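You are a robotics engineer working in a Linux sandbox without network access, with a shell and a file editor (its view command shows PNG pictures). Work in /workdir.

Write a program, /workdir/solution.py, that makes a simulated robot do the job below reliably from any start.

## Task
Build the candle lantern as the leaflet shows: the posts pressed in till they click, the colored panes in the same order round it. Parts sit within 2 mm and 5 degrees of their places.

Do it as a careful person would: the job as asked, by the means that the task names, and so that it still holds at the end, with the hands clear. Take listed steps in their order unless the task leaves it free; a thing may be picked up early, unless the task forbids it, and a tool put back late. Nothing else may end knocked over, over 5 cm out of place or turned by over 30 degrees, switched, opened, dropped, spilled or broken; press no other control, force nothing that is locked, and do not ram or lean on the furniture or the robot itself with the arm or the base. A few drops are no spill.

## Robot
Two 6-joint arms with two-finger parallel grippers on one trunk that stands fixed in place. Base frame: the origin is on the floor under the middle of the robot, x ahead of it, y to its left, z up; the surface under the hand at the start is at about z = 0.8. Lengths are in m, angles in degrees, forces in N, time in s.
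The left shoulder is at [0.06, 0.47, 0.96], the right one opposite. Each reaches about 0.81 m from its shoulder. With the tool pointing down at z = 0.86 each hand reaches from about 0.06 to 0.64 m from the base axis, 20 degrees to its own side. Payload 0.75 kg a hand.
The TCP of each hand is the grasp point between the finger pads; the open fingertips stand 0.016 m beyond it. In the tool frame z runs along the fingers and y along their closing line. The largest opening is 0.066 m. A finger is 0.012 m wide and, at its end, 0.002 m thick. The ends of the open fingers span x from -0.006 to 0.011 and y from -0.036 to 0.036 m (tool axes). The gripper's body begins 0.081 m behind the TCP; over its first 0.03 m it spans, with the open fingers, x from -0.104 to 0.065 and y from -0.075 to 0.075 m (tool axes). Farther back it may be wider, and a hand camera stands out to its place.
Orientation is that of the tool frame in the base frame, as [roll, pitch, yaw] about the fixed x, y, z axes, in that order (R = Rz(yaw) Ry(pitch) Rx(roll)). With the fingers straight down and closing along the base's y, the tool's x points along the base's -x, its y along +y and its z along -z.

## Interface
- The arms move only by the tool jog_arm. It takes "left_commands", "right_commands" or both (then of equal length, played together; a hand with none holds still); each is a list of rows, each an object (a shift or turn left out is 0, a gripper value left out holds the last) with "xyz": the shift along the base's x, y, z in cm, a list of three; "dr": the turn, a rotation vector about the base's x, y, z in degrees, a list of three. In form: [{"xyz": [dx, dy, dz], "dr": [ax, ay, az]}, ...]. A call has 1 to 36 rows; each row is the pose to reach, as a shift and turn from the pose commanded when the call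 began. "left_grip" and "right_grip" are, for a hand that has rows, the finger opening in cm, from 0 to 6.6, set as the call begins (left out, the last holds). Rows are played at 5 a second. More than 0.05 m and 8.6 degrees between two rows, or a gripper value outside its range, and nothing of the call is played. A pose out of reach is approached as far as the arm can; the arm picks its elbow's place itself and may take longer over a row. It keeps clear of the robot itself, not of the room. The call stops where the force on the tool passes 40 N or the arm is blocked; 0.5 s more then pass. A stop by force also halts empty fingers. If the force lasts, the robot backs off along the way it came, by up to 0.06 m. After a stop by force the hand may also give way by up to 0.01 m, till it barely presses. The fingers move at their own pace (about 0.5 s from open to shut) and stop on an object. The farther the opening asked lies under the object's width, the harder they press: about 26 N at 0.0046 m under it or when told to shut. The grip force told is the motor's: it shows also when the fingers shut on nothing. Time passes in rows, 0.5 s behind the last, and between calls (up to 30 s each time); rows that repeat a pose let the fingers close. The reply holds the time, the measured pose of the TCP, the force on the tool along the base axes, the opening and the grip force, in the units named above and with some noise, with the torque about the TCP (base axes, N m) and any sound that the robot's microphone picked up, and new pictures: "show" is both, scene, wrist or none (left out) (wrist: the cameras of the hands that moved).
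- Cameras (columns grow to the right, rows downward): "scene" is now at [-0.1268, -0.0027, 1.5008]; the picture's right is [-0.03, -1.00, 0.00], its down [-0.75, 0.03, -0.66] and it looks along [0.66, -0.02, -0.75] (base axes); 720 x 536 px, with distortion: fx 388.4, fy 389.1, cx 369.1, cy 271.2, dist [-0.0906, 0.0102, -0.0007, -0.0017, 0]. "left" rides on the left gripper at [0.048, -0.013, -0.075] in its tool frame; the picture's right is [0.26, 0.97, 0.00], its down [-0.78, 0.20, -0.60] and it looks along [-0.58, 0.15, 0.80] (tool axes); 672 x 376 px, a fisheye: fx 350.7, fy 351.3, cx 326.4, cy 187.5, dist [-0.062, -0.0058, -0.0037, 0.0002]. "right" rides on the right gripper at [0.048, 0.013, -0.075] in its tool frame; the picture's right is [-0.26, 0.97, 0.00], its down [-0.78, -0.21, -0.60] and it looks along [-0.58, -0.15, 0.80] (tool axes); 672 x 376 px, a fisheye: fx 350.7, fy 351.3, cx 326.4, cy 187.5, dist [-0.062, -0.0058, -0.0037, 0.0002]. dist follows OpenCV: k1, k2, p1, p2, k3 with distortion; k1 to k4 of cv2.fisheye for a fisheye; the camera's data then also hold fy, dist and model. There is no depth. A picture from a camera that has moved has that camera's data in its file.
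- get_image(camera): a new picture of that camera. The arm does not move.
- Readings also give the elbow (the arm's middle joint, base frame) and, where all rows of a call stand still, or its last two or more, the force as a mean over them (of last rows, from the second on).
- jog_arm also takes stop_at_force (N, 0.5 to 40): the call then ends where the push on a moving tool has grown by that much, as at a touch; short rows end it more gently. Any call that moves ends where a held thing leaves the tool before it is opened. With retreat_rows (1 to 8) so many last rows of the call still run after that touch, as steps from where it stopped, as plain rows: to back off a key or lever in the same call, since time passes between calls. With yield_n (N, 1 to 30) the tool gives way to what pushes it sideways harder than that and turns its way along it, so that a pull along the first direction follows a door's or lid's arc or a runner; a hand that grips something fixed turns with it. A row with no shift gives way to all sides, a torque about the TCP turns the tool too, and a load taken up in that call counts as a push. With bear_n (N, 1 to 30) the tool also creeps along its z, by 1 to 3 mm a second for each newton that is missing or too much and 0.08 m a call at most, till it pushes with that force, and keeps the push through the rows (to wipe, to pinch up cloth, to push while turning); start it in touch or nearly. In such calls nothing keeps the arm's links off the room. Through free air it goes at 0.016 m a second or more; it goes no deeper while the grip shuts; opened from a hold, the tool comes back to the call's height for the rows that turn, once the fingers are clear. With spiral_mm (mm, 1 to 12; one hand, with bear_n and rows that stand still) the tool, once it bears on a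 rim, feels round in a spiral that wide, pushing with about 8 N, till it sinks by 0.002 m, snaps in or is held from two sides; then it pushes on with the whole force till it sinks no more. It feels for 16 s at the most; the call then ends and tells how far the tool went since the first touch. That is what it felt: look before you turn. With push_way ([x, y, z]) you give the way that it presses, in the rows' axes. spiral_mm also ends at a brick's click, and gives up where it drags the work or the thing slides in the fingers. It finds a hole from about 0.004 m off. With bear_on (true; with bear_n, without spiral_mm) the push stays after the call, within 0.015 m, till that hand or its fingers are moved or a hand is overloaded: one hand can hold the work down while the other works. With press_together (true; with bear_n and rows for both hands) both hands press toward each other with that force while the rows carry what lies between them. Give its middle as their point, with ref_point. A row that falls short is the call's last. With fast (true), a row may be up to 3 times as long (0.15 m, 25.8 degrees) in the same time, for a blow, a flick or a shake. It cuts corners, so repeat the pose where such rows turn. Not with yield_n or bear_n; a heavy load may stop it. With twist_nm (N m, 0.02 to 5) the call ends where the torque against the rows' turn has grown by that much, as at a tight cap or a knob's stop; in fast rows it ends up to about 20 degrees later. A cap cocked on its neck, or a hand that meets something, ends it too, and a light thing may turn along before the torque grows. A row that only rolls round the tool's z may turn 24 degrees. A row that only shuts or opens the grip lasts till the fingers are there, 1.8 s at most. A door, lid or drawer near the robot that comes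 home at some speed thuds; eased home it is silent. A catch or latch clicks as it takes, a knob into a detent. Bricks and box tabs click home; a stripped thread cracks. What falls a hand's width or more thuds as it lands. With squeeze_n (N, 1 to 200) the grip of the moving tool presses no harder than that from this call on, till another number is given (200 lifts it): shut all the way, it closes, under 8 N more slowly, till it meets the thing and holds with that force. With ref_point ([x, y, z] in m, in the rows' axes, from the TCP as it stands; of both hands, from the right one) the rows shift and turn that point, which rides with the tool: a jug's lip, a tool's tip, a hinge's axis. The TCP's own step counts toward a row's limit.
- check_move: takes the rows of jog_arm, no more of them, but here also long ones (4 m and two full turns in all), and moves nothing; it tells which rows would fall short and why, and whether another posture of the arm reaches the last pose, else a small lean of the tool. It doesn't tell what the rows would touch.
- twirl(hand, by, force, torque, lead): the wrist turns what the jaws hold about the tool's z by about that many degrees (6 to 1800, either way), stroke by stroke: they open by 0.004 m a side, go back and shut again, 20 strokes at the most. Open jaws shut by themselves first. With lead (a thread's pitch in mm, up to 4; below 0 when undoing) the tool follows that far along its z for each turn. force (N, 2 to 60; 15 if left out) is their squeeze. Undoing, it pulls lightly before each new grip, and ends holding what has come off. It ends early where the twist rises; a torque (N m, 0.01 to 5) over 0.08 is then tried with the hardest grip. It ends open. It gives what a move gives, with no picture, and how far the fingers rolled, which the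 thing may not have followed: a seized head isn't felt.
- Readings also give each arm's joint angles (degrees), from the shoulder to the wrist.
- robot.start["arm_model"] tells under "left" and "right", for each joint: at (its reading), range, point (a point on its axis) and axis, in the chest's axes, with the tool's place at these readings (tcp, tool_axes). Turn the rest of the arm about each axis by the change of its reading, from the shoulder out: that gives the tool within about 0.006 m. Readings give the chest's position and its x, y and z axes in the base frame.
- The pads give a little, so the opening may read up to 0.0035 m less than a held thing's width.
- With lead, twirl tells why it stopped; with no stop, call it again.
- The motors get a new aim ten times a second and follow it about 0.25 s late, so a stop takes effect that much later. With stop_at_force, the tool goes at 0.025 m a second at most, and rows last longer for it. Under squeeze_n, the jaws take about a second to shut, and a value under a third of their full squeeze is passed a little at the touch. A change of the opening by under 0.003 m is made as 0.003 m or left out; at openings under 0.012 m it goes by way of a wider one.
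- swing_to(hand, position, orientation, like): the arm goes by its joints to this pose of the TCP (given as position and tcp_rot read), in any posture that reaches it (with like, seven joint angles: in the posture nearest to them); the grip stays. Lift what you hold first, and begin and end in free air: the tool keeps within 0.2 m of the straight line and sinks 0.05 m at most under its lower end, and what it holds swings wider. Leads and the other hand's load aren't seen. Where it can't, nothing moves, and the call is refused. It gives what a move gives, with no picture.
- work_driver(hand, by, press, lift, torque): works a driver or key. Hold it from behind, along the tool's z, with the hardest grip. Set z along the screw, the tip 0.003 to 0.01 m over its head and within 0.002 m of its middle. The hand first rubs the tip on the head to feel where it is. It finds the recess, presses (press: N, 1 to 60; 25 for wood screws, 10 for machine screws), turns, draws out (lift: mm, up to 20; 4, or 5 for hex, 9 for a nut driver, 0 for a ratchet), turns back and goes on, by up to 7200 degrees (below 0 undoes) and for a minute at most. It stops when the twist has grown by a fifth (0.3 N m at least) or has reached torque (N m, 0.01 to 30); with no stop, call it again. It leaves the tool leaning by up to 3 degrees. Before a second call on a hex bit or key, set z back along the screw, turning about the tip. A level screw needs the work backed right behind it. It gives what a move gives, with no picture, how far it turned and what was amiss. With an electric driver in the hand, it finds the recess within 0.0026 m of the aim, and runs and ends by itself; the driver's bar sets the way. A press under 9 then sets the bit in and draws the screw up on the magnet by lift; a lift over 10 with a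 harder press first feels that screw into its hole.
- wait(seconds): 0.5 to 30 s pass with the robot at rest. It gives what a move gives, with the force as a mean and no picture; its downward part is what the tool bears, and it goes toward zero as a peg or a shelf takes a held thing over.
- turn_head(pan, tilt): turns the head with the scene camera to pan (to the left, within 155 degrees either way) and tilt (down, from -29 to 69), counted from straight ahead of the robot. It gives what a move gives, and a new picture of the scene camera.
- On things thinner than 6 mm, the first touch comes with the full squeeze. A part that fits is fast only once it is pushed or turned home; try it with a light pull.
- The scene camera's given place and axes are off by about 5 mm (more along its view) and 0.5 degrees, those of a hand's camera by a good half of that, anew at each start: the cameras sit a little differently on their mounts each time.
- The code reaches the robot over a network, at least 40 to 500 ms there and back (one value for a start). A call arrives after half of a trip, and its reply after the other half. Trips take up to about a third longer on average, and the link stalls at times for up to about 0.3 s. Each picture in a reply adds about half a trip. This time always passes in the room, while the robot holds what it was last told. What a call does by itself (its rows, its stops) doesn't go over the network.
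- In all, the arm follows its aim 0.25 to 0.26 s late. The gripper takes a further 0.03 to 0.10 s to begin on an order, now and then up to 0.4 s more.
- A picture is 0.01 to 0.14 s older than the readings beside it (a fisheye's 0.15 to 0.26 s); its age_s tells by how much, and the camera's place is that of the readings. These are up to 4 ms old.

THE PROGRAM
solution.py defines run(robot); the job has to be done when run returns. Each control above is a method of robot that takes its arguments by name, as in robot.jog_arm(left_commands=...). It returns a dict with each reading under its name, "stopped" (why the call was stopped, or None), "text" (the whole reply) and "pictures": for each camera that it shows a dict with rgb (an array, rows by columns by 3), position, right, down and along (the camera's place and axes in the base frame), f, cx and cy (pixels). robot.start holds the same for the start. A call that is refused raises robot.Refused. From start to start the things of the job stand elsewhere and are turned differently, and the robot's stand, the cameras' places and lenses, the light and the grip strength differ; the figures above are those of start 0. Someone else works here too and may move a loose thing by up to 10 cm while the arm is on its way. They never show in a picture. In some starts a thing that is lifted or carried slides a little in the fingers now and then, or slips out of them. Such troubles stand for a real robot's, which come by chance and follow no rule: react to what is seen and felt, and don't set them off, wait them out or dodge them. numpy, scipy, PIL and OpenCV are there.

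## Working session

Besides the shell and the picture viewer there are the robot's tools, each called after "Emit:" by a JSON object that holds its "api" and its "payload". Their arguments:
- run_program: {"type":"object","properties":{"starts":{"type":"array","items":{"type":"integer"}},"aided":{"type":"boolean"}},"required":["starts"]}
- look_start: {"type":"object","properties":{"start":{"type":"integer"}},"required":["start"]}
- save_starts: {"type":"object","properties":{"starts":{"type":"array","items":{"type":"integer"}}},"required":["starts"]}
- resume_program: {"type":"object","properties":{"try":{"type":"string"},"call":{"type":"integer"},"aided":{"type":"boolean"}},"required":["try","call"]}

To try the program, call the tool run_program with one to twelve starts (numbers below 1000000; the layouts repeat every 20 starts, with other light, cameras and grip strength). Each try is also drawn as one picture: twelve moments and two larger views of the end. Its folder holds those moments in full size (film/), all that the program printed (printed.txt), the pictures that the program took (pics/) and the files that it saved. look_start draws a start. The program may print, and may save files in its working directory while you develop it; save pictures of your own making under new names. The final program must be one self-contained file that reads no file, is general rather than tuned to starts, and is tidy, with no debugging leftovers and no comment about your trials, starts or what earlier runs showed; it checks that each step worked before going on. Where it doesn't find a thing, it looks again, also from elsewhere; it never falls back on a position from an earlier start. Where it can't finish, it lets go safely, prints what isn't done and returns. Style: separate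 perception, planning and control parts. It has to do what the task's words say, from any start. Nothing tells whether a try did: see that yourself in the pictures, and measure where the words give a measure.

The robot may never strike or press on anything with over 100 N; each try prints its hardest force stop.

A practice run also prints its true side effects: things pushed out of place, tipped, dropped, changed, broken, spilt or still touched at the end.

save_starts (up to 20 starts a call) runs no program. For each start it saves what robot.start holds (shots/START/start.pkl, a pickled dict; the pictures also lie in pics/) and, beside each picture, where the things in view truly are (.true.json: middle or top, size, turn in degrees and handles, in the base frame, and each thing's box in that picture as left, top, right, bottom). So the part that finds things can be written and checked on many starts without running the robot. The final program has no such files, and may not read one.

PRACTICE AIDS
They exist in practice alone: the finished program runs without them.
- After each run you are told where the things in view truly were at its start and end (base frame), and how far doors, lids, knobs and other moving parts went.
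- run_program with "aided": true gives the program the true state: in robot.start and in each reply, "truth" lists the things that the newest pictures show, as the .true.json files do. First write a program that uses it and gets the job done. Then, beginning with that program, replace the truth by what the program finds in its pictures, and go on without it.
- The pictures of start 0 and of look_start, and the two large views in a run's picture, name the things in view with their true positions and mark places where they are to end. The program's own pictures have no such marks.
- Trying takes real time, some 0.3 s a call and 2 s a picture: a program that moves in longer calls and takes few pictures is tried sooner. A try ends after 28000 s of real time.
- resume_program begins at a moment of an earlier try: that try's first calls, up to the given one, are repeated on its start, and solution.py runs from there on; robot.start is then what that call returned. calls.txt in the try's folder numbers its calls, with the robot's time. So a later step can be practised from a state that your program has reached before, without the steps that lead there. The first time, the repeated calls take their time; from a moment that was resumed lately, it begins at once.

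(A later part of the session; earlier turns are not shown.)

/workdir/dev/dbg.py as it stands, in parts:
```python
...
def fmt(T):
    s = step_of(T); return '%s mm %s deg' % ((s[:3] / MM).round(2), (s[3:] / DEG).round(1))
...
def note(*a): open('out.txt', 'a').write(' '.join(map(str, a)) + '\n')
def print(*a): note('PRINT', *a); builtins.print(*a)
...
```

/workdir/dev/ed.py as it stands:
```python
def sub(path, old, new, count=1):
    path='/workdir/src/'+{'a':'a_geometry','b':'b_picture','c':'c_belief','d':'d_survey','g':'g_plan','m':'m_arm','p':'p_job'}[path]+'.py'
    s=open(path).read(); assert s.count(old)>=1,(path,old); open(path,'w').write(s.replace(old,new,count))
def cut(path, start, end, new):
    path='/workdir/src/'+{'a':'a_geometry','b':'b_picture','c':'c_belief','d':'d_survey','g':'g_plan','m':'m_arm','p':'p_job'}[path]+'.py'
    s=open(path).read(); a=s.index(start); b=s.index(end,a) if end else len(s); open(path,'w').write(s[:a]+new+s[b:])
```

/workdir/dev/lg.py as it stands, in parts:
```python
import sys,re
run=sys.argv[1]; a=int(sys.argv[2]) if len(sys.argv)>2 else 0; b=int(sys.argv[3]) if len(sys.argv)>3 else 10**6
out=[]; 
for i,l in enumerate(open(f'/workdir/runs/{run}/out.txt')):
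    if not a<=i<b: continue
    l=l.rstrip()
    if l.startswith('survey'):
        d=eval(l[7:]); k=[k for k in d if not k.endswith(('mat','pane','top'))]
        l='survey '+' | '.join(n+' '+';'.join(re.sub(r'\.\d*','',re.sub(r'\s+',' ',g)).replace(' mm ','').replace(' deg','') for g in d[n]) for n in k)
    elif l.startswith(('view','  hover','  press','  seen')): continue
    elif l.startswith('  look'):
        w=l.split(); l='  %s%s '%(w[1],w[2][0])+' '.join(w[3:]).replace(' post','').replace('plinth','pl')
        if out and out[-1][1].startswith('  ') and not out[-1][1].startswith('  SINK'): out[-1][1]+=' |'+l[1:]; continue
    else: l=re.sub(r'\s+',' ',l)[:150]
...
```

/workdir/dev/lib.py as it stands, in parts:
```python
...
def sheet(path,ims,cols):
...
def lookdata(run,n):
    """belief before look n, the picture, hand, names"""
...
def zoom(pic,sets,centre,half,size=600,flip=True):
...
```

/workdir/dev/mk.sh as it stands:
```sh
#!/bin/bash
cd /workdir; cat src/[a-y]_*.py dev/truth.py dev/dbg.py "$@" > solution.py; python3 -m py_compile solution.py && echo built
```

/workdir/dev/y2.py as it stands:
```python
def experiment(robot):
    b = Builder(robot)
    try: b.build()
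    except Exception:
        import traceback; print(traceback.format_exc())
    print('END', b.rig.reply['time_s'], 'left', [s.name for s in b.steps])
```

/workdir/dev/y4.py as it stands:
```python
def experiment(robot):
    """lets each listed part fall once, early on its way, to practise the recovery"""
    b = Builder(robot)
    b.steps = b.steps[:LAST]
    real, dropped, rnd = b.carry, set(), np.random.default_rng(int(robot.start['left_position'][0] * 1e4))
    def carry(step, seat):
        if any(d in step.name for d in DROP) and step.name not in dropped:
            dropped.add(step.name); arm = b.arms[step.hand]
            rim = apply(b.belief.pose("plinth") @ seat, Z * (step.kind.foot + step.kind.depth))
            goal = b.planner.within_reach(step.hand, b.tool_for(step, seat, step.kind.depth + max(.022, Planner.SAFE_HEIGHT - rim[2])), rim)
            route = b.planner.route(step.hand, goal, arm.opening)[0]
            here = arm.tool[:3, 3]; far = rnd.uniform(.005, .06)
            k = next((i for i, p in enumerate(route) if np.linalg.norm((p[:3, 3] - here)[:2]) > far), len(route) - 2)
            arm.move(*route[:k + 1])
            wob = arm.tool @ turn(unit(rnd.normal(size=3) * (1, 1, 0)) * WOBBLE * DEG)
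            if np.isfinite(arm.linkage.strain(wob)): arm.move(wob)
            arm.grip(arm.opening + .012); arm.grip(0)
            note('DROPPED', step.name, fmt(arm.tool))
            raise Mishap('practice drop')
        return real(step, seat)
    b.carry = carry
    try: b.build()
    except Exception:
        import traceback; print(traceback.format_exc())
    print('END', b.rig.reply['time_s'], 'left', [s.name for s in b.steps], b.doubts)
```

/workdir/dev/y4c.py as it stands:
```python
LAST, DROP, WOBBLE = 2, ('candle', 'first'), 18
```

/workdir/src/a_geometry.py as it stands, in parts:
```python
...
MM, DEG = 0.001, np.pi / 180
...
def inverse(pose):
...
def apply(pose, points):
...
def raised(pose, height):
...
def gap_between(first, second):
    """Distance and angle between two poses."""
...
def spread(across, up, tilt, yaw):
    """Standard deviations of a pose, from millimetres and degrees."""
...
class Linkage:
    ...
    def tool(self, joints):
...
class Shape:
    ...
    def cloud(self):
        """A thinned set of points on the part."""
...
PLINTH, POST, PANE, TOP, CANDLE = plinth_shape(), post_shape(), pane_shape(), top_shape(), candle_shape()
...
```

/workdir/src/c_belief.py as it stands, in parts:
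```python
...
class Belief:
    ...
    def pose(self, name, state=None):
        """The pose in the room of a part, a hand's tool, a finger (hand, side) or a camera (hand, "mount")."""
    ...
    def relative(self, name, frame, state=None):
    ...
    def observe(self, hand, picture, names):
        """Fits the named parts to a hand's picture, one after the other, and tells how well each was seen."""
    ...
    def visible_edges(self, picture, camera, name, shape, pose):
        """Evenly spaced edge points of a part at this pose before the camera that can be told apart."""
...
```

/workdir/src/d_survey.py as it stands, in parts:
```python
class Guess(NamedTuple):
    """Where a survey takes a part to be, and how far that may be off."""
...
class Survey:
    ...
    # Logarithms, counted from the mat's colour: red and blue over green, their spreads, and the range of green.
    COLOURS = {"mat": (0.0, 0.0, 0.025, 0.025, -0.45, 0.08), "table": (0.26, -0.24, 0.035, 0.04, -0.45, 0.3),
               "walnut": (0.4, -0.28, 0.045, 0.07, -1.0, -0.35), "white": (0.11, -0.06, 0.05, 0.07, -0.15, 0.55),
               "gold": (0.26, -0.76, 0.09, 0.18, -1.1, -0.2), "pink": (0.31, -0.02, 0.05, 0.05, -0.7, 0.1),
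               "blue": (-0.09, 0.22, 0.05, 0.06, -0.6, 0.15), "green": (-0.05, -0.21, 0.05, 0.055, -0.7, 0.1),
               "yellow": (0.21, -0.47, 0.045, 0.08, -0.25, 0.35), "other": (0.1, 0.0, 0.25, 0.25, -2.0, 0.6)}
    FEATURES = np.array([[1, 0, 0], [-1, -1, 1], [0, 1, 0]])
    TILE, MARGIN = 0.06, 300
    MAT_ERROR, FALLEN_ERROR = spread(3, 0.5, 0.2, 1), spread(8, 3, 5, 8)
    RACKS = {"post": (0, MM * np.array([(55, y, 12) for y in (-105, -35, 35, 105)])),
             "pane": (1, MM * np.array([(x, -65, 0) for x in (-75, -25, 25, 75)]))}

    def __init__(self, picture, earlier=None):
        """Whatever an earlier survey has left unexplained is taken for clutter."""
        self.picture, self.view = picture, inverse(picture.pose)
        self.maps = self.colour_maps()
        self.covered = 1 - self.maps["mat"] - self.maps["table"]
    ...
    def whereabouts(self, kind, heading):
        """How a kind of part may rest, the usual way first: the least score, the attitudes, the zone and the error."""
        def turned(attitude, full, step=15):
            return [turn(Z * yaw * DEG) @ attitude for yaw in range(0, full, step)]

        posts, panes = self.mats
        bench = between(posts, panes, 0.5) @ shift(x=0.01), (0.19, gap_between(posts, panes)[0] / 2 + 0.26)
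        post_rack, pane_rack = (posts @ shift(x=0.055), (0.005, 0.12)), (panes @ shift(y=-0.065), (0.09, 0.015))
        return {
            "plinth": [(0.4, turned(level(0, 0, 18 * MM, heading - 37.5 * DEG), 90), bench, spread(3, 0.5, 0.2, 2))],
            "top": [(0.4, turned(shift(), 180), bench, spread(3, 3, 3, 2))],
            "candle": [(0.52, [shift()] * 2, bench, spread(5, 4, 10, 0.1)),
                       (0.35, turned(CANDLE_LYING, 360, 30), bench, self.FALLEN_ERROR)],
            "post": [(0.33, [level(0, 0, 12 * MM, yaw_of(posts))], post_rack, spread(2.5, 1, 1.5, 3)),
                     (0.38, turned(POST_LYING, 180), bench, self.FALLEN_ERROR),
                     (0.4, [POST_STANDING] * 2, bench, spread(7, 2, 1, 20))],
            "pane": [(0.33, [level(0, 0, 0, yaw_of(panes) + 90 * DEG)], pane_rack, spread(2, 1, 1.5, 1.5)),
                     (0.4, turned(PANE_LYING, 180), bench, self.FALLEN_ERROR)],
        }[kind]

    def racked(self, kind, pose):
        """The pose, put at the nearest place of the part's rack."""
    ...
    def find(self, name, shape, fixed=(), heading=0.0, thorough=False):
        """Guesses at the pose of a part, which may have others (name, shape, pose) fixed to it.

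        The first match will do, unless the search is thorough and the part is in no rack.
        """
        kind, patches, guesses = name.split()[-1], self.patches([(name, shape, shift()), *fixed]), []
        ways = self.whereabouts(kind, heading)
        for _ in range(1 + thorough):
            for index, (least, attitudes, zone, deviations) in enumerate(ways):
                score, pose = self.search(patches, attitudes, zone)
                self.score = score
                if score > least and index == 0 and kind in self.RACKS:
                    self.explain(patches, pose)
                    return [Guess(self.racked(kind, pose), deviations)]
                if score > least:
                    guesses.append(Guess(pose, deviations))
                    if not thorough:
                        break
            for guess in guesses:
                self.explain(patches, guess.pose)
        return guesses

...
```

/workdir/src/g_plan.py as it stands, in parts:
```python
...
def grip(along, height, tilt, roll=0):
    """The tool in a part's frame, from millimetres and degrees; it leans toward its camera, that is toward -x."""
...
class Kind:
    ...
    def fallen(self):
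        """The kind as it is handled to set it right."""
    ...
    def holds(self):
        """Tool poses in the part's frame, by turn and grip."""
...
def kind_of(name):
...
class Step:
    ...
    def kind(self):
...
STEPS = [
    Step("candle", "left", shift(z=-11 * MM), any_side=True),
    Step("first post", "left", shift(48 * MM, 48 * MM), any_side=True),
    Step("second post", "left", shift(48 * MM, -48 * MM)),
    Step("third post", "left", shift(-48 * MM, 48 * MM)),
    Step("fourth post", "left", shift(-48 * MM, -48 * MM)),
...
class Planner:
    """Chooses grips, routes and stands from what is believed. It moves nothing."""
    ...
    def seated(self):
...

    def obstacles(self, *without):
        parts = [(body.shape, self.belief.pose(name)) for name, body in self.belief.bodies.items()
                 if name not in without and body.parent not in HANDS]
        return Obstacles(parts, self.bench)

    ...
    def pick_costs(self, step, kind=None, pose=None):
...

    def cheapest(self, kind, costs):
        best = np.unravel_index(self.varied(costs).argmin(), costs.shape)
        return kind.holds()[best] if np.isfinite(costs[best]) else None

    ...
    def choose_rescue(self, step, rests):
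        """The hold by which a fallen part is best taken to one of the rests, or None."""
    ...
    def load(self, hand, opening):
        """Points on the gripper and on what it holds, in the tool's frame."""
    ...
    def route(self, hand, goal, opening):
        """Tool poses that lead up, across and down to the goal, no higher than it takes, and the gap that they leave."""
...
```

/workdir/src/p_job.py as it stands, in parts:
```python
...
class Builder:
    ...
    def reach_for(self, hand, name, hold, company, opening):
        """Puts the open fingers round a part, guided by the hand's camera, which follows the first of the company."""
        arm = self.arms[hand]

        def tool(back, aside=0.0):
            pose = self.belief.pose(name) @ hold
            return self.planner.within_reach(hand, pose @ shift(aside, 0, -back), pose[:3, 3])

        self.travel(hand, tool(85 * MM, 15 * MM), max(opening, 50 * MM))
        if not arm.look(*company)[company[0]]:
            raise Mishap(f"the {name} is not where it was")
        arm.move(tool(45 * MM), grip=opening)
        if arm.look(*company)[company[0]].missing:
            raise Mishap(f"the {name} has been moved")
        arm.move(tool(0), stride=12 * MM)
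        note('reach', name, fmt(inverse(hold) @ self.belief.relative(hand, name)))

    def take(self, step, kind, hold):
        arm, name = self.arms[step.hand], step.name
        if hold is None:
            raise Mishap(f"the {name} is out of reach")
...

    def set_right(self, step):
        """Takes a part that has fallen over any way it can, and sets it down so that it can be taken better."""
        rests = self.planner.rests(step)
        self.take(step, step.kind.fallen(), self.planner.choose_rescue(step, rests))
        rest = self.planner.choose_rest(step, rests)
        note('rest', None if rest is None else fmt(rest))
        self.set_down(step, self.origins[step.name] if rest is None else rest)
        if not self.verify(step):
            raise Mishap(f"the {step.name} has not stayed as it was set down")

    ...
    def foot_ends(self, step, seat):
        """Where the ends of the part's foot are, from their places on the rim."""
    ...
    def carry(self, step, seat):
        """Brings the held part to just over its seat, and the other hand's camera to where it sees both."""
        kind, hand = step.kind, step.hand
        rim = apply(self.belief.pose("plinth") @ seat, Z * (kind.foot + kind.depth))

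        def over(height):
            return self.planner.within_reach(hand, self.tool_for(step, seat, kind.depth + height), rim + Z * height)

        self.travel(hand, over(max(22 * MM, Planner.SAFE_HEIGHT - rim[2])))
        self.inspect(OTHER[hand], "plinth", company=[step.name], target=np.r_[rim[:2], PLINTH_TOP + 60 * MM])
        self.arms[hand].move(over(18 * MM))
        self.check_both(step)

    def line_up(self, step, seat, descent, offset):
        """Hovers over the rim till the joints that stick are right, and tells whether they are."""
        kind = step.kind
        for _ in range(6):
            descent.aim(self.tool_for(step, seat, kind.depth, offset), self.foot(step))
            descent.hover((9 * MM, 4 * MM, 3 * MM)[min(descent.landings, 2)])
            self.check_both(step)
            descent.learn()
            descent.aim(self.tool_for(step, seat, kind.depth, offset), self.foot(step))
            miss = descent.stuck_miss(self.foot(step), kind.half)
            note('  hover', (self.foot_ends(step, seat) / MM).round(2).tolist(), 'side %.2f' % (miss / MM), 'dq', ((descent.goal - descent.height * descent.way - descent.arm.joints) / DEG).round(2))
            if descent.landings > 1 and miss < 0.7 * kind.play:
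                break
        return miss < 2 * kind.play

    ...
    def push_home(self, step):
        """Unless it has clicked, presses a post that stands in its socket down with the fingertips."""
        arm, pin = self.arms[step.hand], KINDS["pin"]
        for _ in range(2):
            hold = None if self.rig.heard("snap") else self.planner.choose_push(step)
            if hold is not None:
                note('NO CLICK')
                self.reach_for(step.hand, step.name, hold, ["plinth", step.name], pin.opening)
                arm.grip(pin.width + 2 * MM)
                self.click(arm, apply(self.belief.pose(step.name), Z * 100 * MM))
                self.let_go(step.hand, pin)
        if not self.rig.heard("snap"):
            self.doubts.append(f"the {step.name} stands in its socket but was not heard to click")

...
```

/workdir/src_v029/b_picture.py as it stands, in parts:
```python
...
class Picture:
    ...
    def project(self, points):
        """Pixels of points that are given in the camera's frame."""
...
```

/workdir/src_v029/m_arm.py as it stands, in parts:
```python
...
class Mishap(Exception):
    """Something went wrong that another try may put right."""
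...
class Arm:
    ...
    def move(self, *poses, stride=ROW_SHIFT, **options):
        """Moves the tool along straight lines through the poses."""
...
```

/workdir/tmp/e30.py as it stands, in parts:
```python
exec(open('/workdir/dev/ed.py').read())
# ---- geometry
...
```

```bash
cd /workdir && cat > tmp/e31.py <<'EOF'
exec(open('/workdir/dev/ed.py').read())
sub('d','''    MAT_ERROR, FALLEN_ERROR = spread(3, 0.5, 0.2, 1), spread(8, 3, 5, 8)''','''    MAT_ERROR, FALLEN_ERROR, BUMP_ERROR = spread(3, 0.5, 0.2, 1), spread(8, 3, 5, 8), spread(4, 0, 8, 2)''')
sub('d','''[Guess(self.racked(kind, pose), deviations)]''','''[Guess(self.racked(kind, pose), np.hypot(deviations, thorough * self.BUMP_ERROR))]''')
sub('d','''spread(7, 2, 1, 20)''','''spread(7, 2, 6, 20)''')
sub('g','''    def cheapest(self''','''    def held_badly(self, step):
        """Whether a part sits in the hand at an angle that none of its grips has."""
        held = self.belief.relative(step.hand, step.name)
        return min(gap_between(hold, held)[1] for hold in step.kind.holds().reshape(-1, 4, 4)) > 12 * DEG

    def cheapest(self''')
sub('g','''    def obstacles(self, *without):''','''    def lantern_top(self):
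        return max(apply(self.belief.pose(name), kind_of(name).shape.cloud())[:, 2].max() for name in ["plinth", *self.seated()])

    def obstacles(self, *without):''')
sub('p','''Planner.SAFE_HEIGHT - rim[2])))''','''self.planner.lantern_top() + Planner.ROUTE_GAP - rim[2])))''')
sub('p','''        note('reach', name, fmt(inverse(hold) @ self.belief.relative(hand, name)))
''','''        note('reach', name, fmt(inverse(hold) @ self.belief.relative(hand, name)))
        if gap_between(arm.tool, tool(0))[0] > 15 * MM:
            arm.move(tool(45 * MM), stride=12 * MM)
            raise Mishap(f"something is in the way to the {name}")
''')
cut('p','''    def set_right(self''','''        rest = self.planner.choose_rest''','''    def set_right(self, step):
        """Sets a part that lies or is held badly down so that it can be taken better."""
        rests = self.planner.rests(step)
        if not self.holds(step):
            self.take(step, step.kind.fallen(), self.planner.choose_rescue(step, rests))
''')
sub('p','''            if descent.landings > 1 and miss < 0.7 * kind.play:
''','''            if descent.landings > 2 and np.abs(self.foot_ends(step, seat)[:, :2]).max() > 8 * MM:
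                raise Mishap(f"the {step.name} cannot be brought over its place")
            if descent.landings > 1 and miss < 0.7 * kind.play:
''')
sub('p','''            for _ in range(2):
                if step.kind.rescues and np.isinf(self.planner.pick_costs(step).min()):
                    self.set_right(step)
''','''        for _ in range(2 if step.kind.rescues else 0):
            if self.planner.held_badly(step) if self.holds(step) else np.isinf(self.planner.pick_costs(step).min()):
                self.set_right(step)
''')
s=open('/workdir/dev/y4.py').read()
s=s.replace("    b.steps = b.steps[:LAST]\n","""    class Enough(Exception): pass
    real_do = b.do
    def do(step):
        if STEPS.index(step) >= LAST: raise Enough
        real_do(step)
    b.do = do
""").replace("    except Exception:","    except Enough: pass\n    except Exception:").replace("Planner.SAFE_HEIGHT - rim[2]","b.planner.lantern_top() + .02 - rim[2]")
s=s.replace("arm.grip(arm.opening + .012); arm.grip(0)","arm.grip(min(.066, arm.opening + .025)); arm.grip(0)").replace("[s.name for s in b.steps]","[s.name for s in b.steps if STEPS.index(s) < LAST]")
s=s.replace("arm.move(*route[:k + 1])","arm.move(*route[:k + 1], raised(route[k], RAISE * (step.name == 'candle')))")
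open('/workdir/dev/y4.py','w').write(s)
EOF
python3 tmp/e31.py; echo "LAST, DROP, WOBBLE, RAISE = 2, ('candle', 'first'), 30, .02" > dev/y4c.py; dev/mk.sh dev/y2.py && python3 dev/mock.py 1 && dev/mk.sh dev/y4.py dev/y4c.py
```

```text
built
END 874.9000000000372 left []
1 cpu 34 pics 196 handgap 40 limits 0 PRINT END 874.9000000000372 left []
built
```

Emit:
{"api": "run_program", "payload": {"starts": [61,64,66,68,72,73], "aided": true}}

```text
start 61: the program ran to its end; ended at 434 s after 194 calls; force stops 0; side effects: none; picture: runs/031_start61/film.png
truly, at the start (base frame, m): lantern plinth middle [0.459, 0.122, 0.809], turned 3.0 degrees; votive candle middle [0.468, 0.259, 0.828], turned -130.0 degrees; blue pane middle [0.416, -0.214, 0.857], turned -89.0 degrees; pink pane middle [0.516, -0.212, 0.857], turned -89.0 degrees; yellow pane middle [0.366, -0.215, 0.857], turned -89.0 degrees; green pane middle [0.466, -0.213, 0.857], turned -89.0 degrees; lantern top middle [0.426, -0.046, 0.836], turned -163.0 degrees; grooved post middle [0.467, 0.541, 0.87], turned -87.0 degrees; grooved post middle [0.471, 0.471, 0.87], turned -87.0 degrees; grooved post middle [0.475, 0.401, 0.87], turned -87.0 degrees; grooved post middle [0.479, 0.331, 0.87], turned -87.0 degrees; pane board middle [0.44, -0.148, 0.81], turned -89.0 degrees; self-inking stamp middle [0.6, 0.27, 0.835], turned -90.0 degrees; post board middle [0.418, 0.433, 0.81], turned -87.0 degrees; open ink pad middle [0.605, 0.16, 0.807], turned -90.0 degrees; leaflet middle [0.658, -0.14, 0.933], turned -90.0 degrees
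truly, at the end (base frame, m): lantern plinth middle [0.459, 0.122, 0.809], turned 3.0 degrees; votive candle middle [0.458, 0.122, 0.831], turned 169.0 degrees; blue pane middle [0.416, -0.214, 0.857], turned -89.0 degrees; pink pane middle [0.516, -0.212, 0.857], turned -89.0 degrees; yellow pane middle [0.366, -0.215, 0.857], turned -89.0 degrees; green pane middle [0.466, -0.213, 0.857], turned -89.0 degrees; lantern top middle [0.426, -0.046, 0.836], turned -163.0 degrees; grooved post middle [0.467, 0.541, 0.87], turned -87.0 degrees; grooved post middle [0.471, 0.471, 0.87], turned -87.0 degrees; grooved post middle [0.475, 0.401, 0.87], turned -87.0 degrees; grooved post middle [0.504, 0.173, 0.869], turned 4.0 degrees; open ink pad middle [0.605, 0.16, 0.807], turned -90.0 degrees; self-inking stamp middle [0.6, 0.27, 0.835], turned -90.0 degrees; pane board middle [0.44, -0.148, 0.81], turned -89.0 degrees; rubber stamp middle [0.601, 0.35, 0.834], turned -91.0 degrees; blunt pencil middle [0.697, 0.17, 0.803], turned 0.0 degrees
While fitting the candle: practice drop.
While fitting the first post: practice drop.
END 434.3 left [] []

start 64: the program ran to its end; ended at 527 s after 190 calls; force stops 0; side effects: none; picture: runs/031_start64/film.png
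truly, at the start (base frame, m): lantern plinth middle [0.345, 0.08, 0.809], turned -114.0 degrees; votive candle middle [0.369, 0.306, 0.832], turned -104.0 degrees; blue pane middle [0.357, -0.27, 0.857], turned -89.0 degrees; pink pane middle [0.457, -0.269, 0.857], turned -89.0 degrees; yellow pane middle [0.307, -0.271, 0.857], turned -89.0 degrees; green pane middle [0.407, -0.269, 0.857], turned -89.0 degrees; lantern top middle [0.323, -0.105, 0.836], turned 135.0 degrees; grooved post middle [0.427, 0.495, 0.87], turned -91.0 degrees; grooved post middle [0.425, 0.425, 0.87], turned -91.0 degrees; grooved post middle [0.424, 0.355, 0.87], turned -91.0 degrees; grooved post middle [0.422, 0.285, 0.87], turned -91.0 degrees; pane board middle [0.381, -0.205, 0.81], turned -89.0 degrees; self-inking stamp middle [0.55, 0.22, 0.835], turned -90.0 degrees; post board middle [0.369, 0.391, 0.81], turned -91.0 degrees; rubber stamp middle [0.55, 0.3, 0.834], turned -90.0 degrees; leaflet middle [0.608, -0.19, 0.933], turned -90.0 degrees
truly, at the end (base frame, m): lantern plinth middle [0.345, 0.08, 0.809], turned -114.0 degrees; votive candle middle [0.344, 0.08, 0.831], turned -120.0 degrees; blue pane middle [0.357, -0.27, 0.857], turned -89.0 degrees; pink pane middle [0.457, -0.269, 0.857], turned -89.0 degrees; yellow pane middle [0.307, -0.271, 0.857], turned -89.0 degrees; green pane middle [0.407, -0.269, 0.857], turned -89.0 degrees; lantern top middle [0.323, -0.105, 0.836], turned 135.0 degrees; grooved post middle [0.427, 0.495, 0.87], turned -91.0 degrees; grooved post middle [0.425, 0.425, 0.87], turned -92.0 degrees; grooved post middle [0.423, 0.355, 0.87], turned -91.0 degrees; grooved post middle [0.408, 0.105, 0.869], turned -113.0 degrees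; open ink pad middle [0.555, 0.11, 0.807], turned -90.0 degrees; self-inking stamp middle [0.55, 0.22, 0.835], turned -90.0 degrees; rubber stamp middle [0.55, 0.3, 0.834], turned -90.0 degrees; blunt pencil middle [0.647, 0.12, 0.803], turned 0.0 degrees; blunt pencil middle [0.665, 0.12, 0.803], turned 0.0 degrees
While fitting the candle: practice drop.
While fitting the first post: practice drop.
While fitting the first post: the left arm was stopped: stopped in row 10 (left hand): the arm was blocked (hand on something outside); the commanded pose is now the measured one.
END 526.1 left [] []

start 66: the program ran to its end; ended at 418 s after 118 calls; force stops 0; side effects: lantern candle on the floor; picture: runs/031_start66/film.png
truly, at the start (base frame, m): lantern plinth middle [0.465, -0.051, 0.809], turned -168.0 degrees; votive candle middle [0.413, 0.131, 0.832], turned -179.0 degrees; blue pane middle [0.452, -0.414, 0.857], turned -93.0 degrees; pink pane middle [0.552, -0.42, 0.857], turned -93.0 degrees; yellow pane middle [0.402, -0.411, 0.857], turned -93.0 degrees; green pane middle [0.502, -0.417, 0.857], turned -93.0 degrees; lantern top middle [0.506, -0.252, 0.836], turned -64.0 degrees; grooved post middle [0.539, 0.339, 0.87], turned -90.0 degrees; grooved post middle [0.539, 0.269, 0.87], turned -90.0 degrees; grooved post middle [0.539, 0.199, 0.87], turned -90.0 degrees; grooved post middle [0.539, 0.129, 0.87], turned -90.0 degrees; pane board middle [0.481, -0.35, 0.81], turned -93.0 degrees; leaflet middle [0.708, -0.34, 0.933], turned -90.0 degrees; card blank middle [0.67, 0.605, 0.8], turned -94.0 degrees; open ink pad middle [0.655, -0.04, 0.807], turned -90.0 degrees; booklet middle [0.69, 0.765, 0.801],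 turned -87.0 degrees
truly, at the end (base frame, m): lantern plinth middle [0.45, -0.012, 0.809], turned -169.0 degrees; votive candle middle [0.47, -0.093, 0.019], turned -7.0 degrees; blue pane middle [0.452, -0.414, 0.857], turned -93.0 degrees; pink pane middle [0.552, -0.42, 0.857], turned -93.0 degrees; yellow pane middle [0.402, -0.411, 0.857], turned -93.0 degrees; green pane middle [0.502, -0.417, 0.857], turned -93.0 degrees; lantern top middle [0.506, -0.252, 0.836], turned -64.0 degrees; grooved post middle [0.539, 0.339, 0.87], turned -90.0 degrees; grooved post middle [0.539, 0.269, 0.87], turned -90.0 degrees; grooved post middle [0.539, 0.199, 0.87], turned -90.0 degrees; grooved post middle [0.539, 0.129, 0.87], turned -90.0 degrees; pane board middle [0.481, -0.35, 0.81], turned -93.0 degrees
While fitting the candle: practice drop.
While fitting the candle: the candle cannot be found.
While fitting the candle: the candle cannot be found.
While fitting the candle: the candle cannot be found.
While fitting the candle: the candle cannot be found.
END 417.4 left ['candle', 'first post'] []

start 68: the program ran to its end; ended at 383 s after 151 calls; force stops 0; side effects: none; picture: runs/031_start68/film.png
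truly, at the start (base frame, m): lantern plinth middle [0.382, 0.096, 0.809], turned 109.0 degrees; votive candle middle [0.313, 0.435, 0.832], turned -24.0 degrees; blue pane middle [0.338, -0.246, 0.857], turned -92.0 degrees; pink pane middle [0.438, -0.25, 0.857], turned -92.0 degrees; yellow pane middle [0.288, -0.245, 0.857], turned -92.0 degrees; green pane middle [0.388, -0.248, 0.857], turned -92.0 degrees; lantern top middle [0.369, -0.101, 0.836], turned -92.0 degrees; grooved post middle [0.431, 0.534, 0.87], turned -93.0 degrees; grooved post middle [0.428, 0.464, 0.87], turned -93.0 degrees; grooved post middle [0.424, 0.394, 0.87], turned -93.0 degrees; grooved post middle [0.421, 0.324, 0.87], turned -93.0 degrees; self-inking stamp middle [0.55, 0.27, 0.835], turned -90.0 degrees; open ink pad middle [0.555, 0.16, 0.807], turned -90.0 degrees; rubber stamp middle [0.55, 0.35, 0.834], turned -90.0 degrees; pane board middle [0.366, -0.183, 0.81], turned -92.0 degrees; post board middle [0.371, 0.432, 0.81], turned -93.0 degrees
truly, at the end (base frame, m): lantern plinth middle [0.381, 0.097, 0.809], turned 109.0 degrees; votive candle middle [0.379, 0.098, 0.831], turned 6.0 degrees; blue pane middle [0.338, -0.246, 0.857], turned -92.0 degrees; pink pane middle [0.438, -0.25, 0.857], turned -92.0 degrees; yellow pane middle [0.288, -0.245, 0.857], turned -92.0 degrees; green pane middle [0.388, -0.248, 0.857], turned -92.0 degrees; lantern top middle [0.369, -0.101, 0.836], turned -92.0 degrees; grooved post middle [0.431, 0.534, 0.87], turned -93.0 degrees; grooved post middle [0.428, 0.464, 0.87], turned -93.0 degrees; grooved post middle [0.425, 0.408, 0.871], turned -93.0 degrees; grooved post middle [0.442, 0.067, 0.869], turned 108.0 degrees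; pane board middle [0.366, -0.183, 0.81], turned -92.0 degrees; open ink pad middle [0.555, 0.16, 0.807], turned -90.0 degrees; leaflet middle [0.596, -0.143, 0.933], turned -91.0 degrees; self-inking stamp middle [0.55, 0.27, 0.835], turned -90.0 degrees; blunt pencil middle [0.647, 0.17, 0.803], turned 0.0 degrees
While fitting the candle: practice drop.
While fitting the candle: the left arm was stopped: stopped in row 5 (left hand): the held thing left the tool; the commanded pose is now the measured one.
While fitting the first post: practice drop.
END 383.2 left [] []

start 72: the program ran to its end; ended at 477 s after 140 calls; force stops 0; side effects: thanks stamp was pushed out of place; picture: runs/031_start72/film.png
truly, at the start (base frame, m): lantern plinth middle [0.346, 0.075, 0.809], turned -56.0 degrees; votive candle middle [0.523, 0.437, 0.819], turned 98.0 degrees; blue pane middle [0.352, -0.278, 0.857], turned -93.0 degrees; pink pane middle [0.451, -0.283, 0.857], turned -93.0 degrees; yellow pane middle [0.302, -0.275, 0.857], turned -93.0 degrees; green pane middle [0.402, -0.28, 0.857], turned -93.0 degrees; lantern top middle [0.306, -0.144, 0.836], turned 79.0 degrees; grooved post middle [0.435, 0.464, 0.87], turned -91.0 degrees; grooved post middle [0.434, 0.394, 0.87], turned -91.0 degrees; grooved post middle [0.433, 0.324, 0.87], turned -91.0 degrees; grooved post middle [0.432, 0.254, 0.87], turned -91.0 degrees; pane board middle [0.38, -0.214, 0.81], turned -93.0 degrees; leaflet middle [0.608, -0.19, 0.933], turned -90.0 degrees; self-inking stamp middle [0.55, 0.22, 0.835], turned -90.0 degrees; post board middle [0.379, 0.36, 0.81], turned -91.0 degrees; rubber stamp middle [0.55, 0.3, 0.834], turned -90.0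 degrees
truly, at the end (base frame, m): lantern plinth middle [0.346, 0.075, 0.809], turned -56.0 degrees; votive candle middle [0.536, 0.375, 0.82], turned 150.0 degrees; blue pane middle [0.352, -0.278, 0.857], turned -93.0 degrees; pink pane middle [0.451, -0.283, 0.857], turned -93.0 degrees; yellow pane middle [0.302, -0.275, 0.857], turned -93.0 degrees; green pane middle [0.402, -0.28, 0.857], turned -93.0 degrees; lantern top middle [0.306, -0.144, 0.836], turned 79.0 degrees; grooved post middle [0.435, 0.464, 0.87], turned -91.0 degrees; grooved post middle [0.434, 0.395, 0.87], turned -91.0 degrees; grooved post middle [0.433, 0.325, 0.87], turned -91.0 degrees; grooved post middle [0.432, 0.255, 0.87], turned -91.0 degrees; post board middle [0.378, 0.36, 0.81], turned -91.0 degrees; gift tag middle [0.57, 0.535, 0.8], turned -95.0 degrees; gift tag middle [0.58, 0.615, 0.8], turned -84.0 degrees; paper creaser middle [0.575, 0.468, 0.803], turned -90.0 degrees; card blank middle [0.57, 0.755, 0.8], turned -94.0 degrees
While fitting the candle: practice drop.
While fitting the candle: the candle cannot be found.
While fitting the candle: the candle cannot be found.
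While fitting the candle: the candle cannot be found.
While fitting the candle: the candle cannot be found.
END 476.8 left ['candle', 'first post'] []

start 73: the program ran to its end; ended at 529 s after 244 calls; force stops 0; side effects: none; picture: runs/031_start73/film.png
truly, at the start (base frame, m): lantern plinth middle [0.435, -0.005, 0.809], turned -20.0 degrees; votive candle middle [0.481, 0.228, 0.832], turned 147.0 degrees; blue pane middle [0.451, -0.341, 0.857], turned -87.0 degrees; pink pane middle [0.551, -0.336, 0.857], turned -87.0 degrees; yellow pane middle [0.401, -0.344, 0.857], turned -87.0 degrees; green pane middle [0.501, -0.339, 0.857], turned -87.0 degrees; lantern top middle [0.504, -0.197, 0.836], turned 15.0 degrees; grooved post middle [0.516, 0.431, 0.87], turned -86.0 degrees; grooved post middle [0.521, 0.362, 0.87], turned -86.0 degrees; grooved post middle [0.526, 0.292, 0.87], turned -86.0 degrees; grooved post middle [0.531, 0.222, 0.87], turned -86.0 degrees; pane board middle [0.472, -0.275, 0.81], turned -87.0 degrees; card blank middle [0.67, 0.705, 0.8], turned -94.0 degrees; gift tag middle [0.68, 0.565, 0.8], turned -84.0 degrees
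truly, at the end (base frame, m): lantern plinth middle [0.429, 0.082, 0.809], turned 3.0 degrees; votive candle middle [0.428, 0.083, 0.831], turned -40.0 degrees; blue pane middle [0.451, -0.341, 0.857], turned -87.0 degrees; pink pane middle [0.551, -0.336, 0.857], turned -87.0 degrees; yellow pane middle [0.401, -0.344, 0.857], turned -87.0 degrees; green pane middle [0.501, -0.339, 0.857], turned -87.0 degrees; lantern top middle [0.504, -0.197, 0.836], turned 15.0 degrees; grooved post middle [0.516, 0.431, 0.87], turned -86.0 degrees; grooved post middle [0.521, 0.361, 0.87], turned -86.0 degrees; grooved post middle [0.526, 0.292, 0.87], turned -86.0 degrees; grooved post middle [0.475, 0.132, 0.869], turned -88.0 degrees; self-inking stamp middle [0.65, 0.17, 0.835], turned -90.0 degrees; open ink pad middle [0.655, 0.06, 0.807], turned -90.0 degrees; post board middle [0.468, 0.323, 0.81], turned -86.0 degrees; rubber stamp middle [0.65, 0.25, 0.834], turned -90.0 degrees; rubber stamp middle [0.65, 0.33, 0.834], turned -90.0 degrees
While fitting the candle: the plinth has been moved.
While fitting the candle: practice drop.
While fitting the first post: practice drop.
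END 528.4 left [] []
```

```bash
cd /workdir && cat > dev/tm.py <<'EOF'
"""true moves of things by name"""
import sys,pickle,numpy as np
L=pickle.load(open(f'/workdir/runs/{sys.argv[1]}/log.pkl','rb')); known={}
for i,(n,k,r) in enumerate(L):
    for t in r.get('truth') or []:
        if not any(w in t['name'] for w in sys.argv[2:]): continue
        c=np.array(t['centre']); K=known.setdefault(t['name'],[])
        if not any(np.linalg.norm(p-c)<.004 for p in K): K.append(c); print(i,t['name'],(c*1000).round(),'tilt',t['tilt'],end=' || ')
print()
EOF
python3 dev/tm.py 031_start72 stamp candle; python3 dev/lg.py 031_start72 | grep -v RESULT | cut -c1-300 | sed -n 2,30p; echo; python3 dev/tm.py 031_start73 plinth;  python3 dev/lg.py 031_start73 | grep -v RESULT | cut -c1-300 | sed -n 2,12p; echo;  python3 dev/lg.py 031_start64 | grep -v RESULT | grep -B7 -A3 "STOPPED" | cut -c1-260
```

```text
0 votive candle [523. 437. 819.] tilt 93 || 0 self-inking stamp [550. 220. 835.] tilt 0 || 0 rubber stamp [550. 300. 834.] tilt 0 || 1 rubber stamp [550. 380. 834.] tilt 0 || 20 votive candle [522. 436. 833.] tilt 94 || 22 votive candle [ 511.  394. 1004.] tilt 83 || 23 votive candle [ 513.  384. 1004.] tilt 89 || 24 votive candle [539. 373. 820.] tilt 94 || 24 rubber stamp [618. 379. 834.] tilt 0 || 
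1 survey plinth [354 76 818 ][ 0 0 34] | fourth post [446 470 820 ][0 0 0] | third post [446 400 820 ][0 0 0] | second post [446 330 820 ][0 0 0] | first post [446 260 820 ][0 0 0] | candle [510 438 820 ][-12 89 12]
3   7l pl:232/0.97 mat:61/1.00 pane mat:92/0.65 | 9l pl:205/0.99 mat:26/0.92 pane mat:134/0.68 | 11l candle:52/0.85 fourth:95/0.94 third:122/0.98 | 13l candle:55/1.00 fourth:73/0.92 third:9/0.00
10 inspected [509.16 436.29 817.42] mm [-6.2 91.8 5.9] deg
11 hold candle [-4.88 0. 37.78] mm [ 0. -68. 0.] deg tilt 68
12   15l candle:90/0.88 fourth:0/0.00 third:0/0.00 | 17l candle:106/0.77 fourth:0/0.00 third:0/0.00
14 reach candle [ 1.93 1.91 -10.86] mm [ 0. -1. 0.1] deg
15 gripped #19 t70 F [5.8, -0.5, 7.8] w 0.0349
16   21l candle:155/0.82
17 held [ 8.13 0.61 -3.15] mm [0.7 1.4 0.2] deg
18 DROPPED candle [ 534.69 397.8 1017.84] mm [ 23. -160.3 30.5] deg
19 PRINT While fitting the candle: practice drop.
20 ===== candle
21 survey plinth [354 76 818 ][ 0 0 34] | fourth post [443 471 820 ][0 0 0] | third post [443 401 820 ][0 0 0] | second post [443 331 820 ][0 0 0] | first post [443 261 820 ][0 0 0] | candle [554 357 820 ][-105 36 105];[508 444 820 ][-13 89 13]
23   32l pl:242/0.98 mat:67/1.00 pane mat:91/0.64 | 34l pl:205/1.00 mat:30/0.90 pane mat:137/0.66 | 36l pl:209/0.98 candle:50/0.48
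30   38l pl:194/0.99 candle:55/0.31
33   40l pl:175/0.97 candle:49/0.43
36   42l pl:191/0.99 candle:54/0.41
39   44l candle:69/0.58 second:130/0.97 third:108/0.99 | 46l candle:68/0.41 second:75/0.88 third:73/0.95 | 48l candle:69/0.43 second:8/0.00 third:67/0.97 | 50l candle:35/0.34 fourth:114/0.96 third:119/0.96 | 52l candle:53/0.53 fourth:86/0.94 third:63/0.92 | 54l candle:54/0.28 fourth:70/0.90 third:11
50 PRINT While fitting the candle: the candle cannot be found.
51 ===== candle
52 survey plinth [354 76 818 ][ 0 0 34] | fourth post [443 471 820 ][0 0 0] | third post [443 401 820 ][0 0 0] | second post [443 331 820 ][0 0 0] | first post [443 261 820 ][0 0 0] | candle [554 358 820 ][-104 37 104];[508 444 820 ][-13 89 13]
54   60l pl:198/0.98 mat:64/0.95 pane mat:140/0.72 | 62l pl:204/0.97 mat:121/0.94 pane mat:49/0.90 | 64l pl:200/0.99 candle:53/0.30
61   66l pl:183/0.96 candle:46/0.37
64   68l pl:182/0.96 candle:49/0.39
67   70l pl:192/0.98 candle:49/0.57
70   72l candle:66/0.61 second:122/0.95 third:113/0.90 | 74l candle:69/0.55 second:70/0.90 third:75/0.93 | 76l candle:60/0.48 second:0/0.00 third:59/0.92 | 78l candle:49/0.41 fourth:84/0.89 third:92/0.99 | 80l candle:47/0.60 fourth:181/0.98 third:106/0.94 | 82l candle:59/0.27 fourth:56/0.95 third:0/
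81 PRINT While fitting the candle: the candle cannot be found.
82 ===== candle
83 survey plinth [354 76 818 ][ 0 0 34] | fourth post [443 471 820 ][0 0 0] | third post [443 401 820 ][0 0 0] | second post [443 331 820 ][0 0 0] | first post [443 261 820 ][0 0 0] | candle [554 357 820 ][-105 36 105];[508 444 820 ][-13 89 13]

0 lantern plinth [435.  -5. 809.] tilt 0 || 17 lantern plinth [489.   3. 809.] tilt 0 || 37 lantern plinth [429.  82. 809.] tilt 0 || 
1 survey plinth [432 -9 818 ][ 0 0 -18] | fourth post [513 426 820 ][0 0 4] | third post [517 356 820 ][0 0 4] | second post [522 286 820 ][0 0 4] | first post [527 216 820 ][0 0 4] | candle [476 222 808 ][0 0 3]
3   8l pl:204/0.98 mat:59/0.98 pane mat:78/0.60 | 10l pl:231/0.98 mat:0/0.00 pane mat:163/0.72 | 12l candle:68/0.87 first:96/0.92 second:121/0.98 | 14l candle:72/0.79 first:155/0.96 second:105/0.87
10 inspected [480.96 232.49 807.12] mm [-0.3 0.1 3. ] deg
11 stroke left plinth [-41. -3. 8.] mm [ -0. -0. -90.] deg [436.4 -0.1 818.22] mm [-0. -0.2 70.8] deg [427.78 86.12 818. ] mm [ 0. 0. 93.3] deg
12   16l pl:196/0.98 | 18l pl:215/0.12
14 PRINT While fitting the candle: the plinth has been moved.
15 ===== candle
16 survey plinth [484 -0 818 ][ 0 0 -17] | fourth post [515 425 820 ][0 0 3] | third post [518 355 820 ][0 0 3] | second post [522 285 820 ][0 0 3] | first post [526 215 820 ][0 0 3] | candle [476 224 808 ][ 0 0 -7];[522 233 828 ][ 122 9 -122]
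18   24l pl:230/0.96 mat:51/0.98 pane mat:65/0.62 | 26l pl:208/1.00 mat:108/0.95 pane mat:75/0.76 | 28l candle:60/0.93 first:78/0.94 second:83/0.94 | 30l candle:61/0.82 first:106/0.93 second:83/0.89
25 inspected [482.68 231.62 807.28] mm [ 0.2 -0.2 -7. ] deg
26 stroke left plinth [-0.1 41. 8.28] mm [ 0. -15. 0.] deg [490.45 7.29 818.07] mm [ -0.1 0. 160.6] deg [427.61 84.78 818. ] mm [ -0. -0. -176.9] deg

115 hold first post [-10. 0. 53.] mm [ -0. -90. -0.] deg tilt 90
116   123l first:157/0.99 | 125l first:177/0.97
118 reach first post [-0.12 -0.66 -0.13] mm [-0. -0.1 0.1] deg
119 gripped #127 t363 F [-0.1, -1.3, -0.5] w 0.0151
120   129l first:207/0.97
121 held [ 0.26 -0.12 0.45] mm [-0.1 1. 0.5] deg
122 rest [333.06 303.32 818.14] mm [ -0. -0. -122.6] deg
123 STOPPED time_s: 377.2
124 left_position: [0.3623, 0.3182, 0.9757]
125 left_tcp_rot: [61.4, 81.9, -56.0]
126 left_contact_force: [5.9, 1.0, -2.1]
```

```bash
cd /workdir && python3 tmp/cl.py 031_start64 129 130 | sed -n 1,12p; python3 - <<'EOF'
exec(open('/workdir/dev/lib.py').read())
ims=[]
for n in (44,46,48):
    B,pic,hand,names=lookdata('runs/031_start72',n); cam=(hand,'mount'); T=B.relative('candle',cam); P,_=B.visible_edges(pic,cam,'candle',CANDLE,T)
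    B.observe(hand,pic,names); T2=B.relative('candle',cam); P2,_=B.visible_edges(pic,cam,'candle',CANDLE,T2)
    ims.append(zoom(pic,[(pic.project(apply(T,P)),(255,0,0)),(pic.project(apply(T2,P2)),(0,255,0))],pic.project(apply(T,Z*.024)),70,400))
import glob
sc=cv2.imread(sorted(glob.glob('runs/031_start72/pics/*_scene.png'))[2]); ims.append(cv2.resize(sc[170:270,160:260],(400,400),interpolation=cv2.INTER_CUBIC))
sheet('tmp/m.png',ims,4)
EOF
```

```text
[487. 194. 873.] [ 0.02 -0.01 -1.  ] cloud 40 solid 40 held 40
[486. 194. 896.] [ 0.02 -0.01 -1.  ] cloud 40 solid 40 held 40
[486. 194. 918.] [ 0.02 -0.01 -1.  ] cloud 40 solid 40 held 40
[485. 195. 941.] [ 0.02 -0.01 -1.  ] cloud 40 solid 40 held 40
[485. 195. 963.] [ 0.02 -0.01 -1.  ] cloud 40 solid 40 held 40
[485. 195. 986.] [ 0.02 -0.01 -1.  ] cloud 40 solid 40 held 40
[ 484.  195. 1007.] [ 0.02 -0.01 -1.  ] cloud 40 solid 40 held 40
[ 484.  195. 1007.] [ 0.02 -0.01 -1.  ] cloud 40 solid 40 held 40
[474. 208. 997.] [-0.06 -0.02 -1.  ] cloud 40 solid 40 held 40
[465. 216. 991.] [-0.14 -0.04 -0.99] cloud 40 solid 40 held 40
[455. 224. 986.] [-0.2  -0.07 -0.98] cloud 40 solid 40 held 40
[446. 231. 983.] [-0.27 -0.1  -0.96] cloud 40 solid 40 held 40
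```

View /workdir/tmp/m.png

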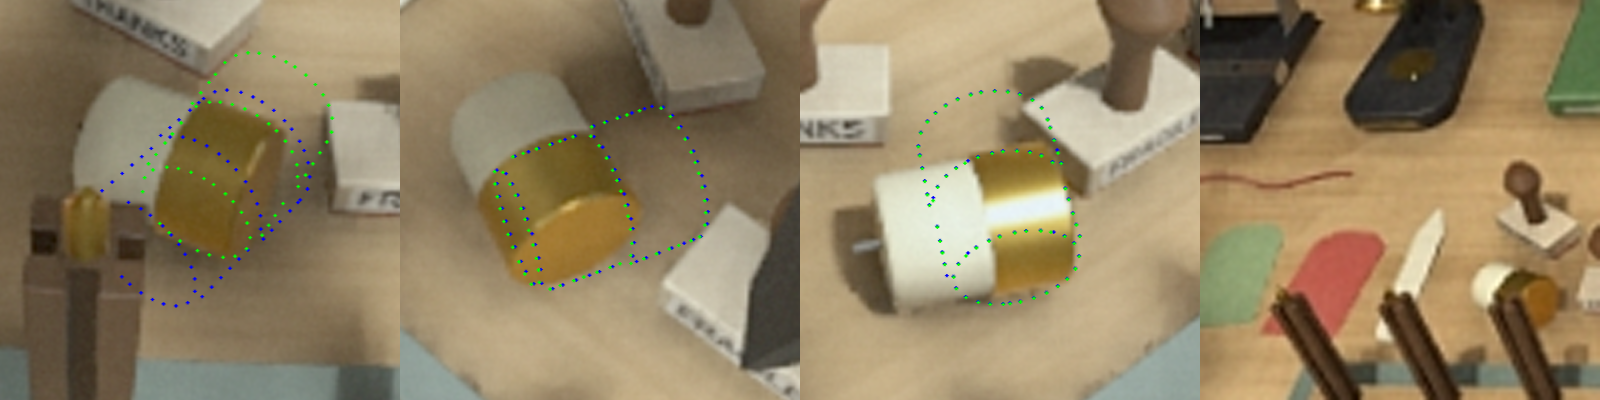

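```bash
cd /workdir && python3 tmp/cl.py 031_start64 129 131 | sed -n 1,14p; python3 tmp/j.py runs/031_start64 129 133 | cut -c1-200; python3 dev/tm.py 031_start64 post stamp | cut -c1-1200; ls runs/031_start64/film; grep -n "" runs/031_start64/calls.txt | sed -n 130,133p
```

```text
[ 337.  314. 1053.] [-0.54 -0.84  0.02] cloud 40 solid 40 held 40
[ 337.  314. 1053.] [-0.54 -0.84  0.02] cloud 40 solid 40 held 40
[ 339.  314. 1023.] [-0.54 -0.84  0.03] cloud 26 solid 33 held 40
[ 339.  314. 1001.] [-0.54 -0.84  0.03] cloud 6 solid 12 held 40
[338. 314. 979.] [-0.54 -0.84  0.03] cloud -1 solid -8 held 40
[338. 314. 957.] [-0.54 -0.84  0.03] cloud -1 solid -29 held 40
[341. 314. 936.] [-0.54 -0.84  0.02] cloud -0 solid -47 held 40
[341. 314. 914.] [-0.54 -0.84  0.02] cloud -0 solid -53 held 40
[341. 314. 892.] [-0.54 -0.84  0.02] cloud -0 solid -53 held 40
[341. 314. 892.] [-0.54 -0.84  0.02] cloud -0 solid -53 held 40
[341. 314. 892.] [-0.54 -0.84  0.02] cloud -0 solid -53 held 40
[339. 313. 895.] [-0.55 -0.84  0.02] cloud 0 solid -53 held 40
130 l cmd [  -3.22   15.82  108.75   72.89  119.45 -128.79] q [  -3.02   17.31  108.48   72.34  119.05 -128.08] F [6.2, -0.7, -2.0] tcp [ 348.5  318.4 1066.9]
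131 l cmd [  -3.74   38.22  110.51   65.38  109.87 -153.88] q [  -3.62   29.79  109.78   67.67  112.77 -150.16] F [5.9, 1.0, -2.1] tcp [362.3 318.2 975.7]
133 l cmd [-27.91 -14.05 103.54  12.8   97.21 -39.86] q [-27.79 -13.46 103.69  12.95  98.4  -40.63] F [0.5, -0.2, -2.8] tcp [ 309.4  551.3 1071.8]
129 plinth [348.24  79.44 818.2   -0.18   0.13 -24.21] [('first post', array([52.76,  0.  , 10.05, -0.  , 90.02,  0.  ]))]
0 grooved post [427. 495. 870.] tilt 0 || 0 grooved post [425. 425. 870.] tilt 0 || 0 grooved post [424. 355. 870.] tilt 0 || 0 grooved post [422. 285. 870.] tilt 0 || 0 self-inking stamp [550. 220. 835.] tilt 0 || 0 post board [369. 391. 810.] tilt 0 || 0 rubber stamp [550. 300. 834.] tilt 0 || 1 rubber stamp [550. 380. 834.] tilt 0 || 94 grooved post [422. 285. 895.] tilt 0 || 96 grooved post [428. 232. 906.] tilt 0 || 97 grooved post [422. 234. 911.] tilt 30 || 98 grooved post [481. 197. 808.] tilt 90 || 128 grooved post [479. 198. 831.] tilt 91 || 130 grooved post [ 324.  298. 1048.] tilt 4 || 131 grooved post [430. 425. 871.] tilt 6 || 131 grooved post [334. 299. 958.] tilt 6 || 133 grooved post [ 301.  557. 1055.] tilt 91 || 134 grooved post [ 286.  596. 1076.] tilt 91 || 137 grooved post [346. 168. 957.] tilt 91 || 139 grooved post [257. 103. 958.] tilt 91 || 141 grooved post [328. 304. 916.] tilt 1 || 142 grooved post [328. 305. 898.] tilt 1 || 144 grooved post [327. 303. 869.] tilt 0 || 159 grooved post [328. 304. 894.] tilt 1 || 161 grooved post [406. 104. 932.] tilt 1 || 165 grooved post [407. 105. 894.] tilt 1 || 168 grooved post [408. 103. 888.] tilt 1 || 171 grooved p
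00_0s.png
01_36s.png
02_53s.png
03_84s.png
04_112s.png
05_143s.png
06_179s.png
07_231s.png
08_274s.png
09_348s.png
10_422s.png
11_527s.png
130:130 374.6 s jog_arm
131:131 377.2 s jog_arm
132:132 378.3 s swing_to
133:133 386.6 s jog_arm
```

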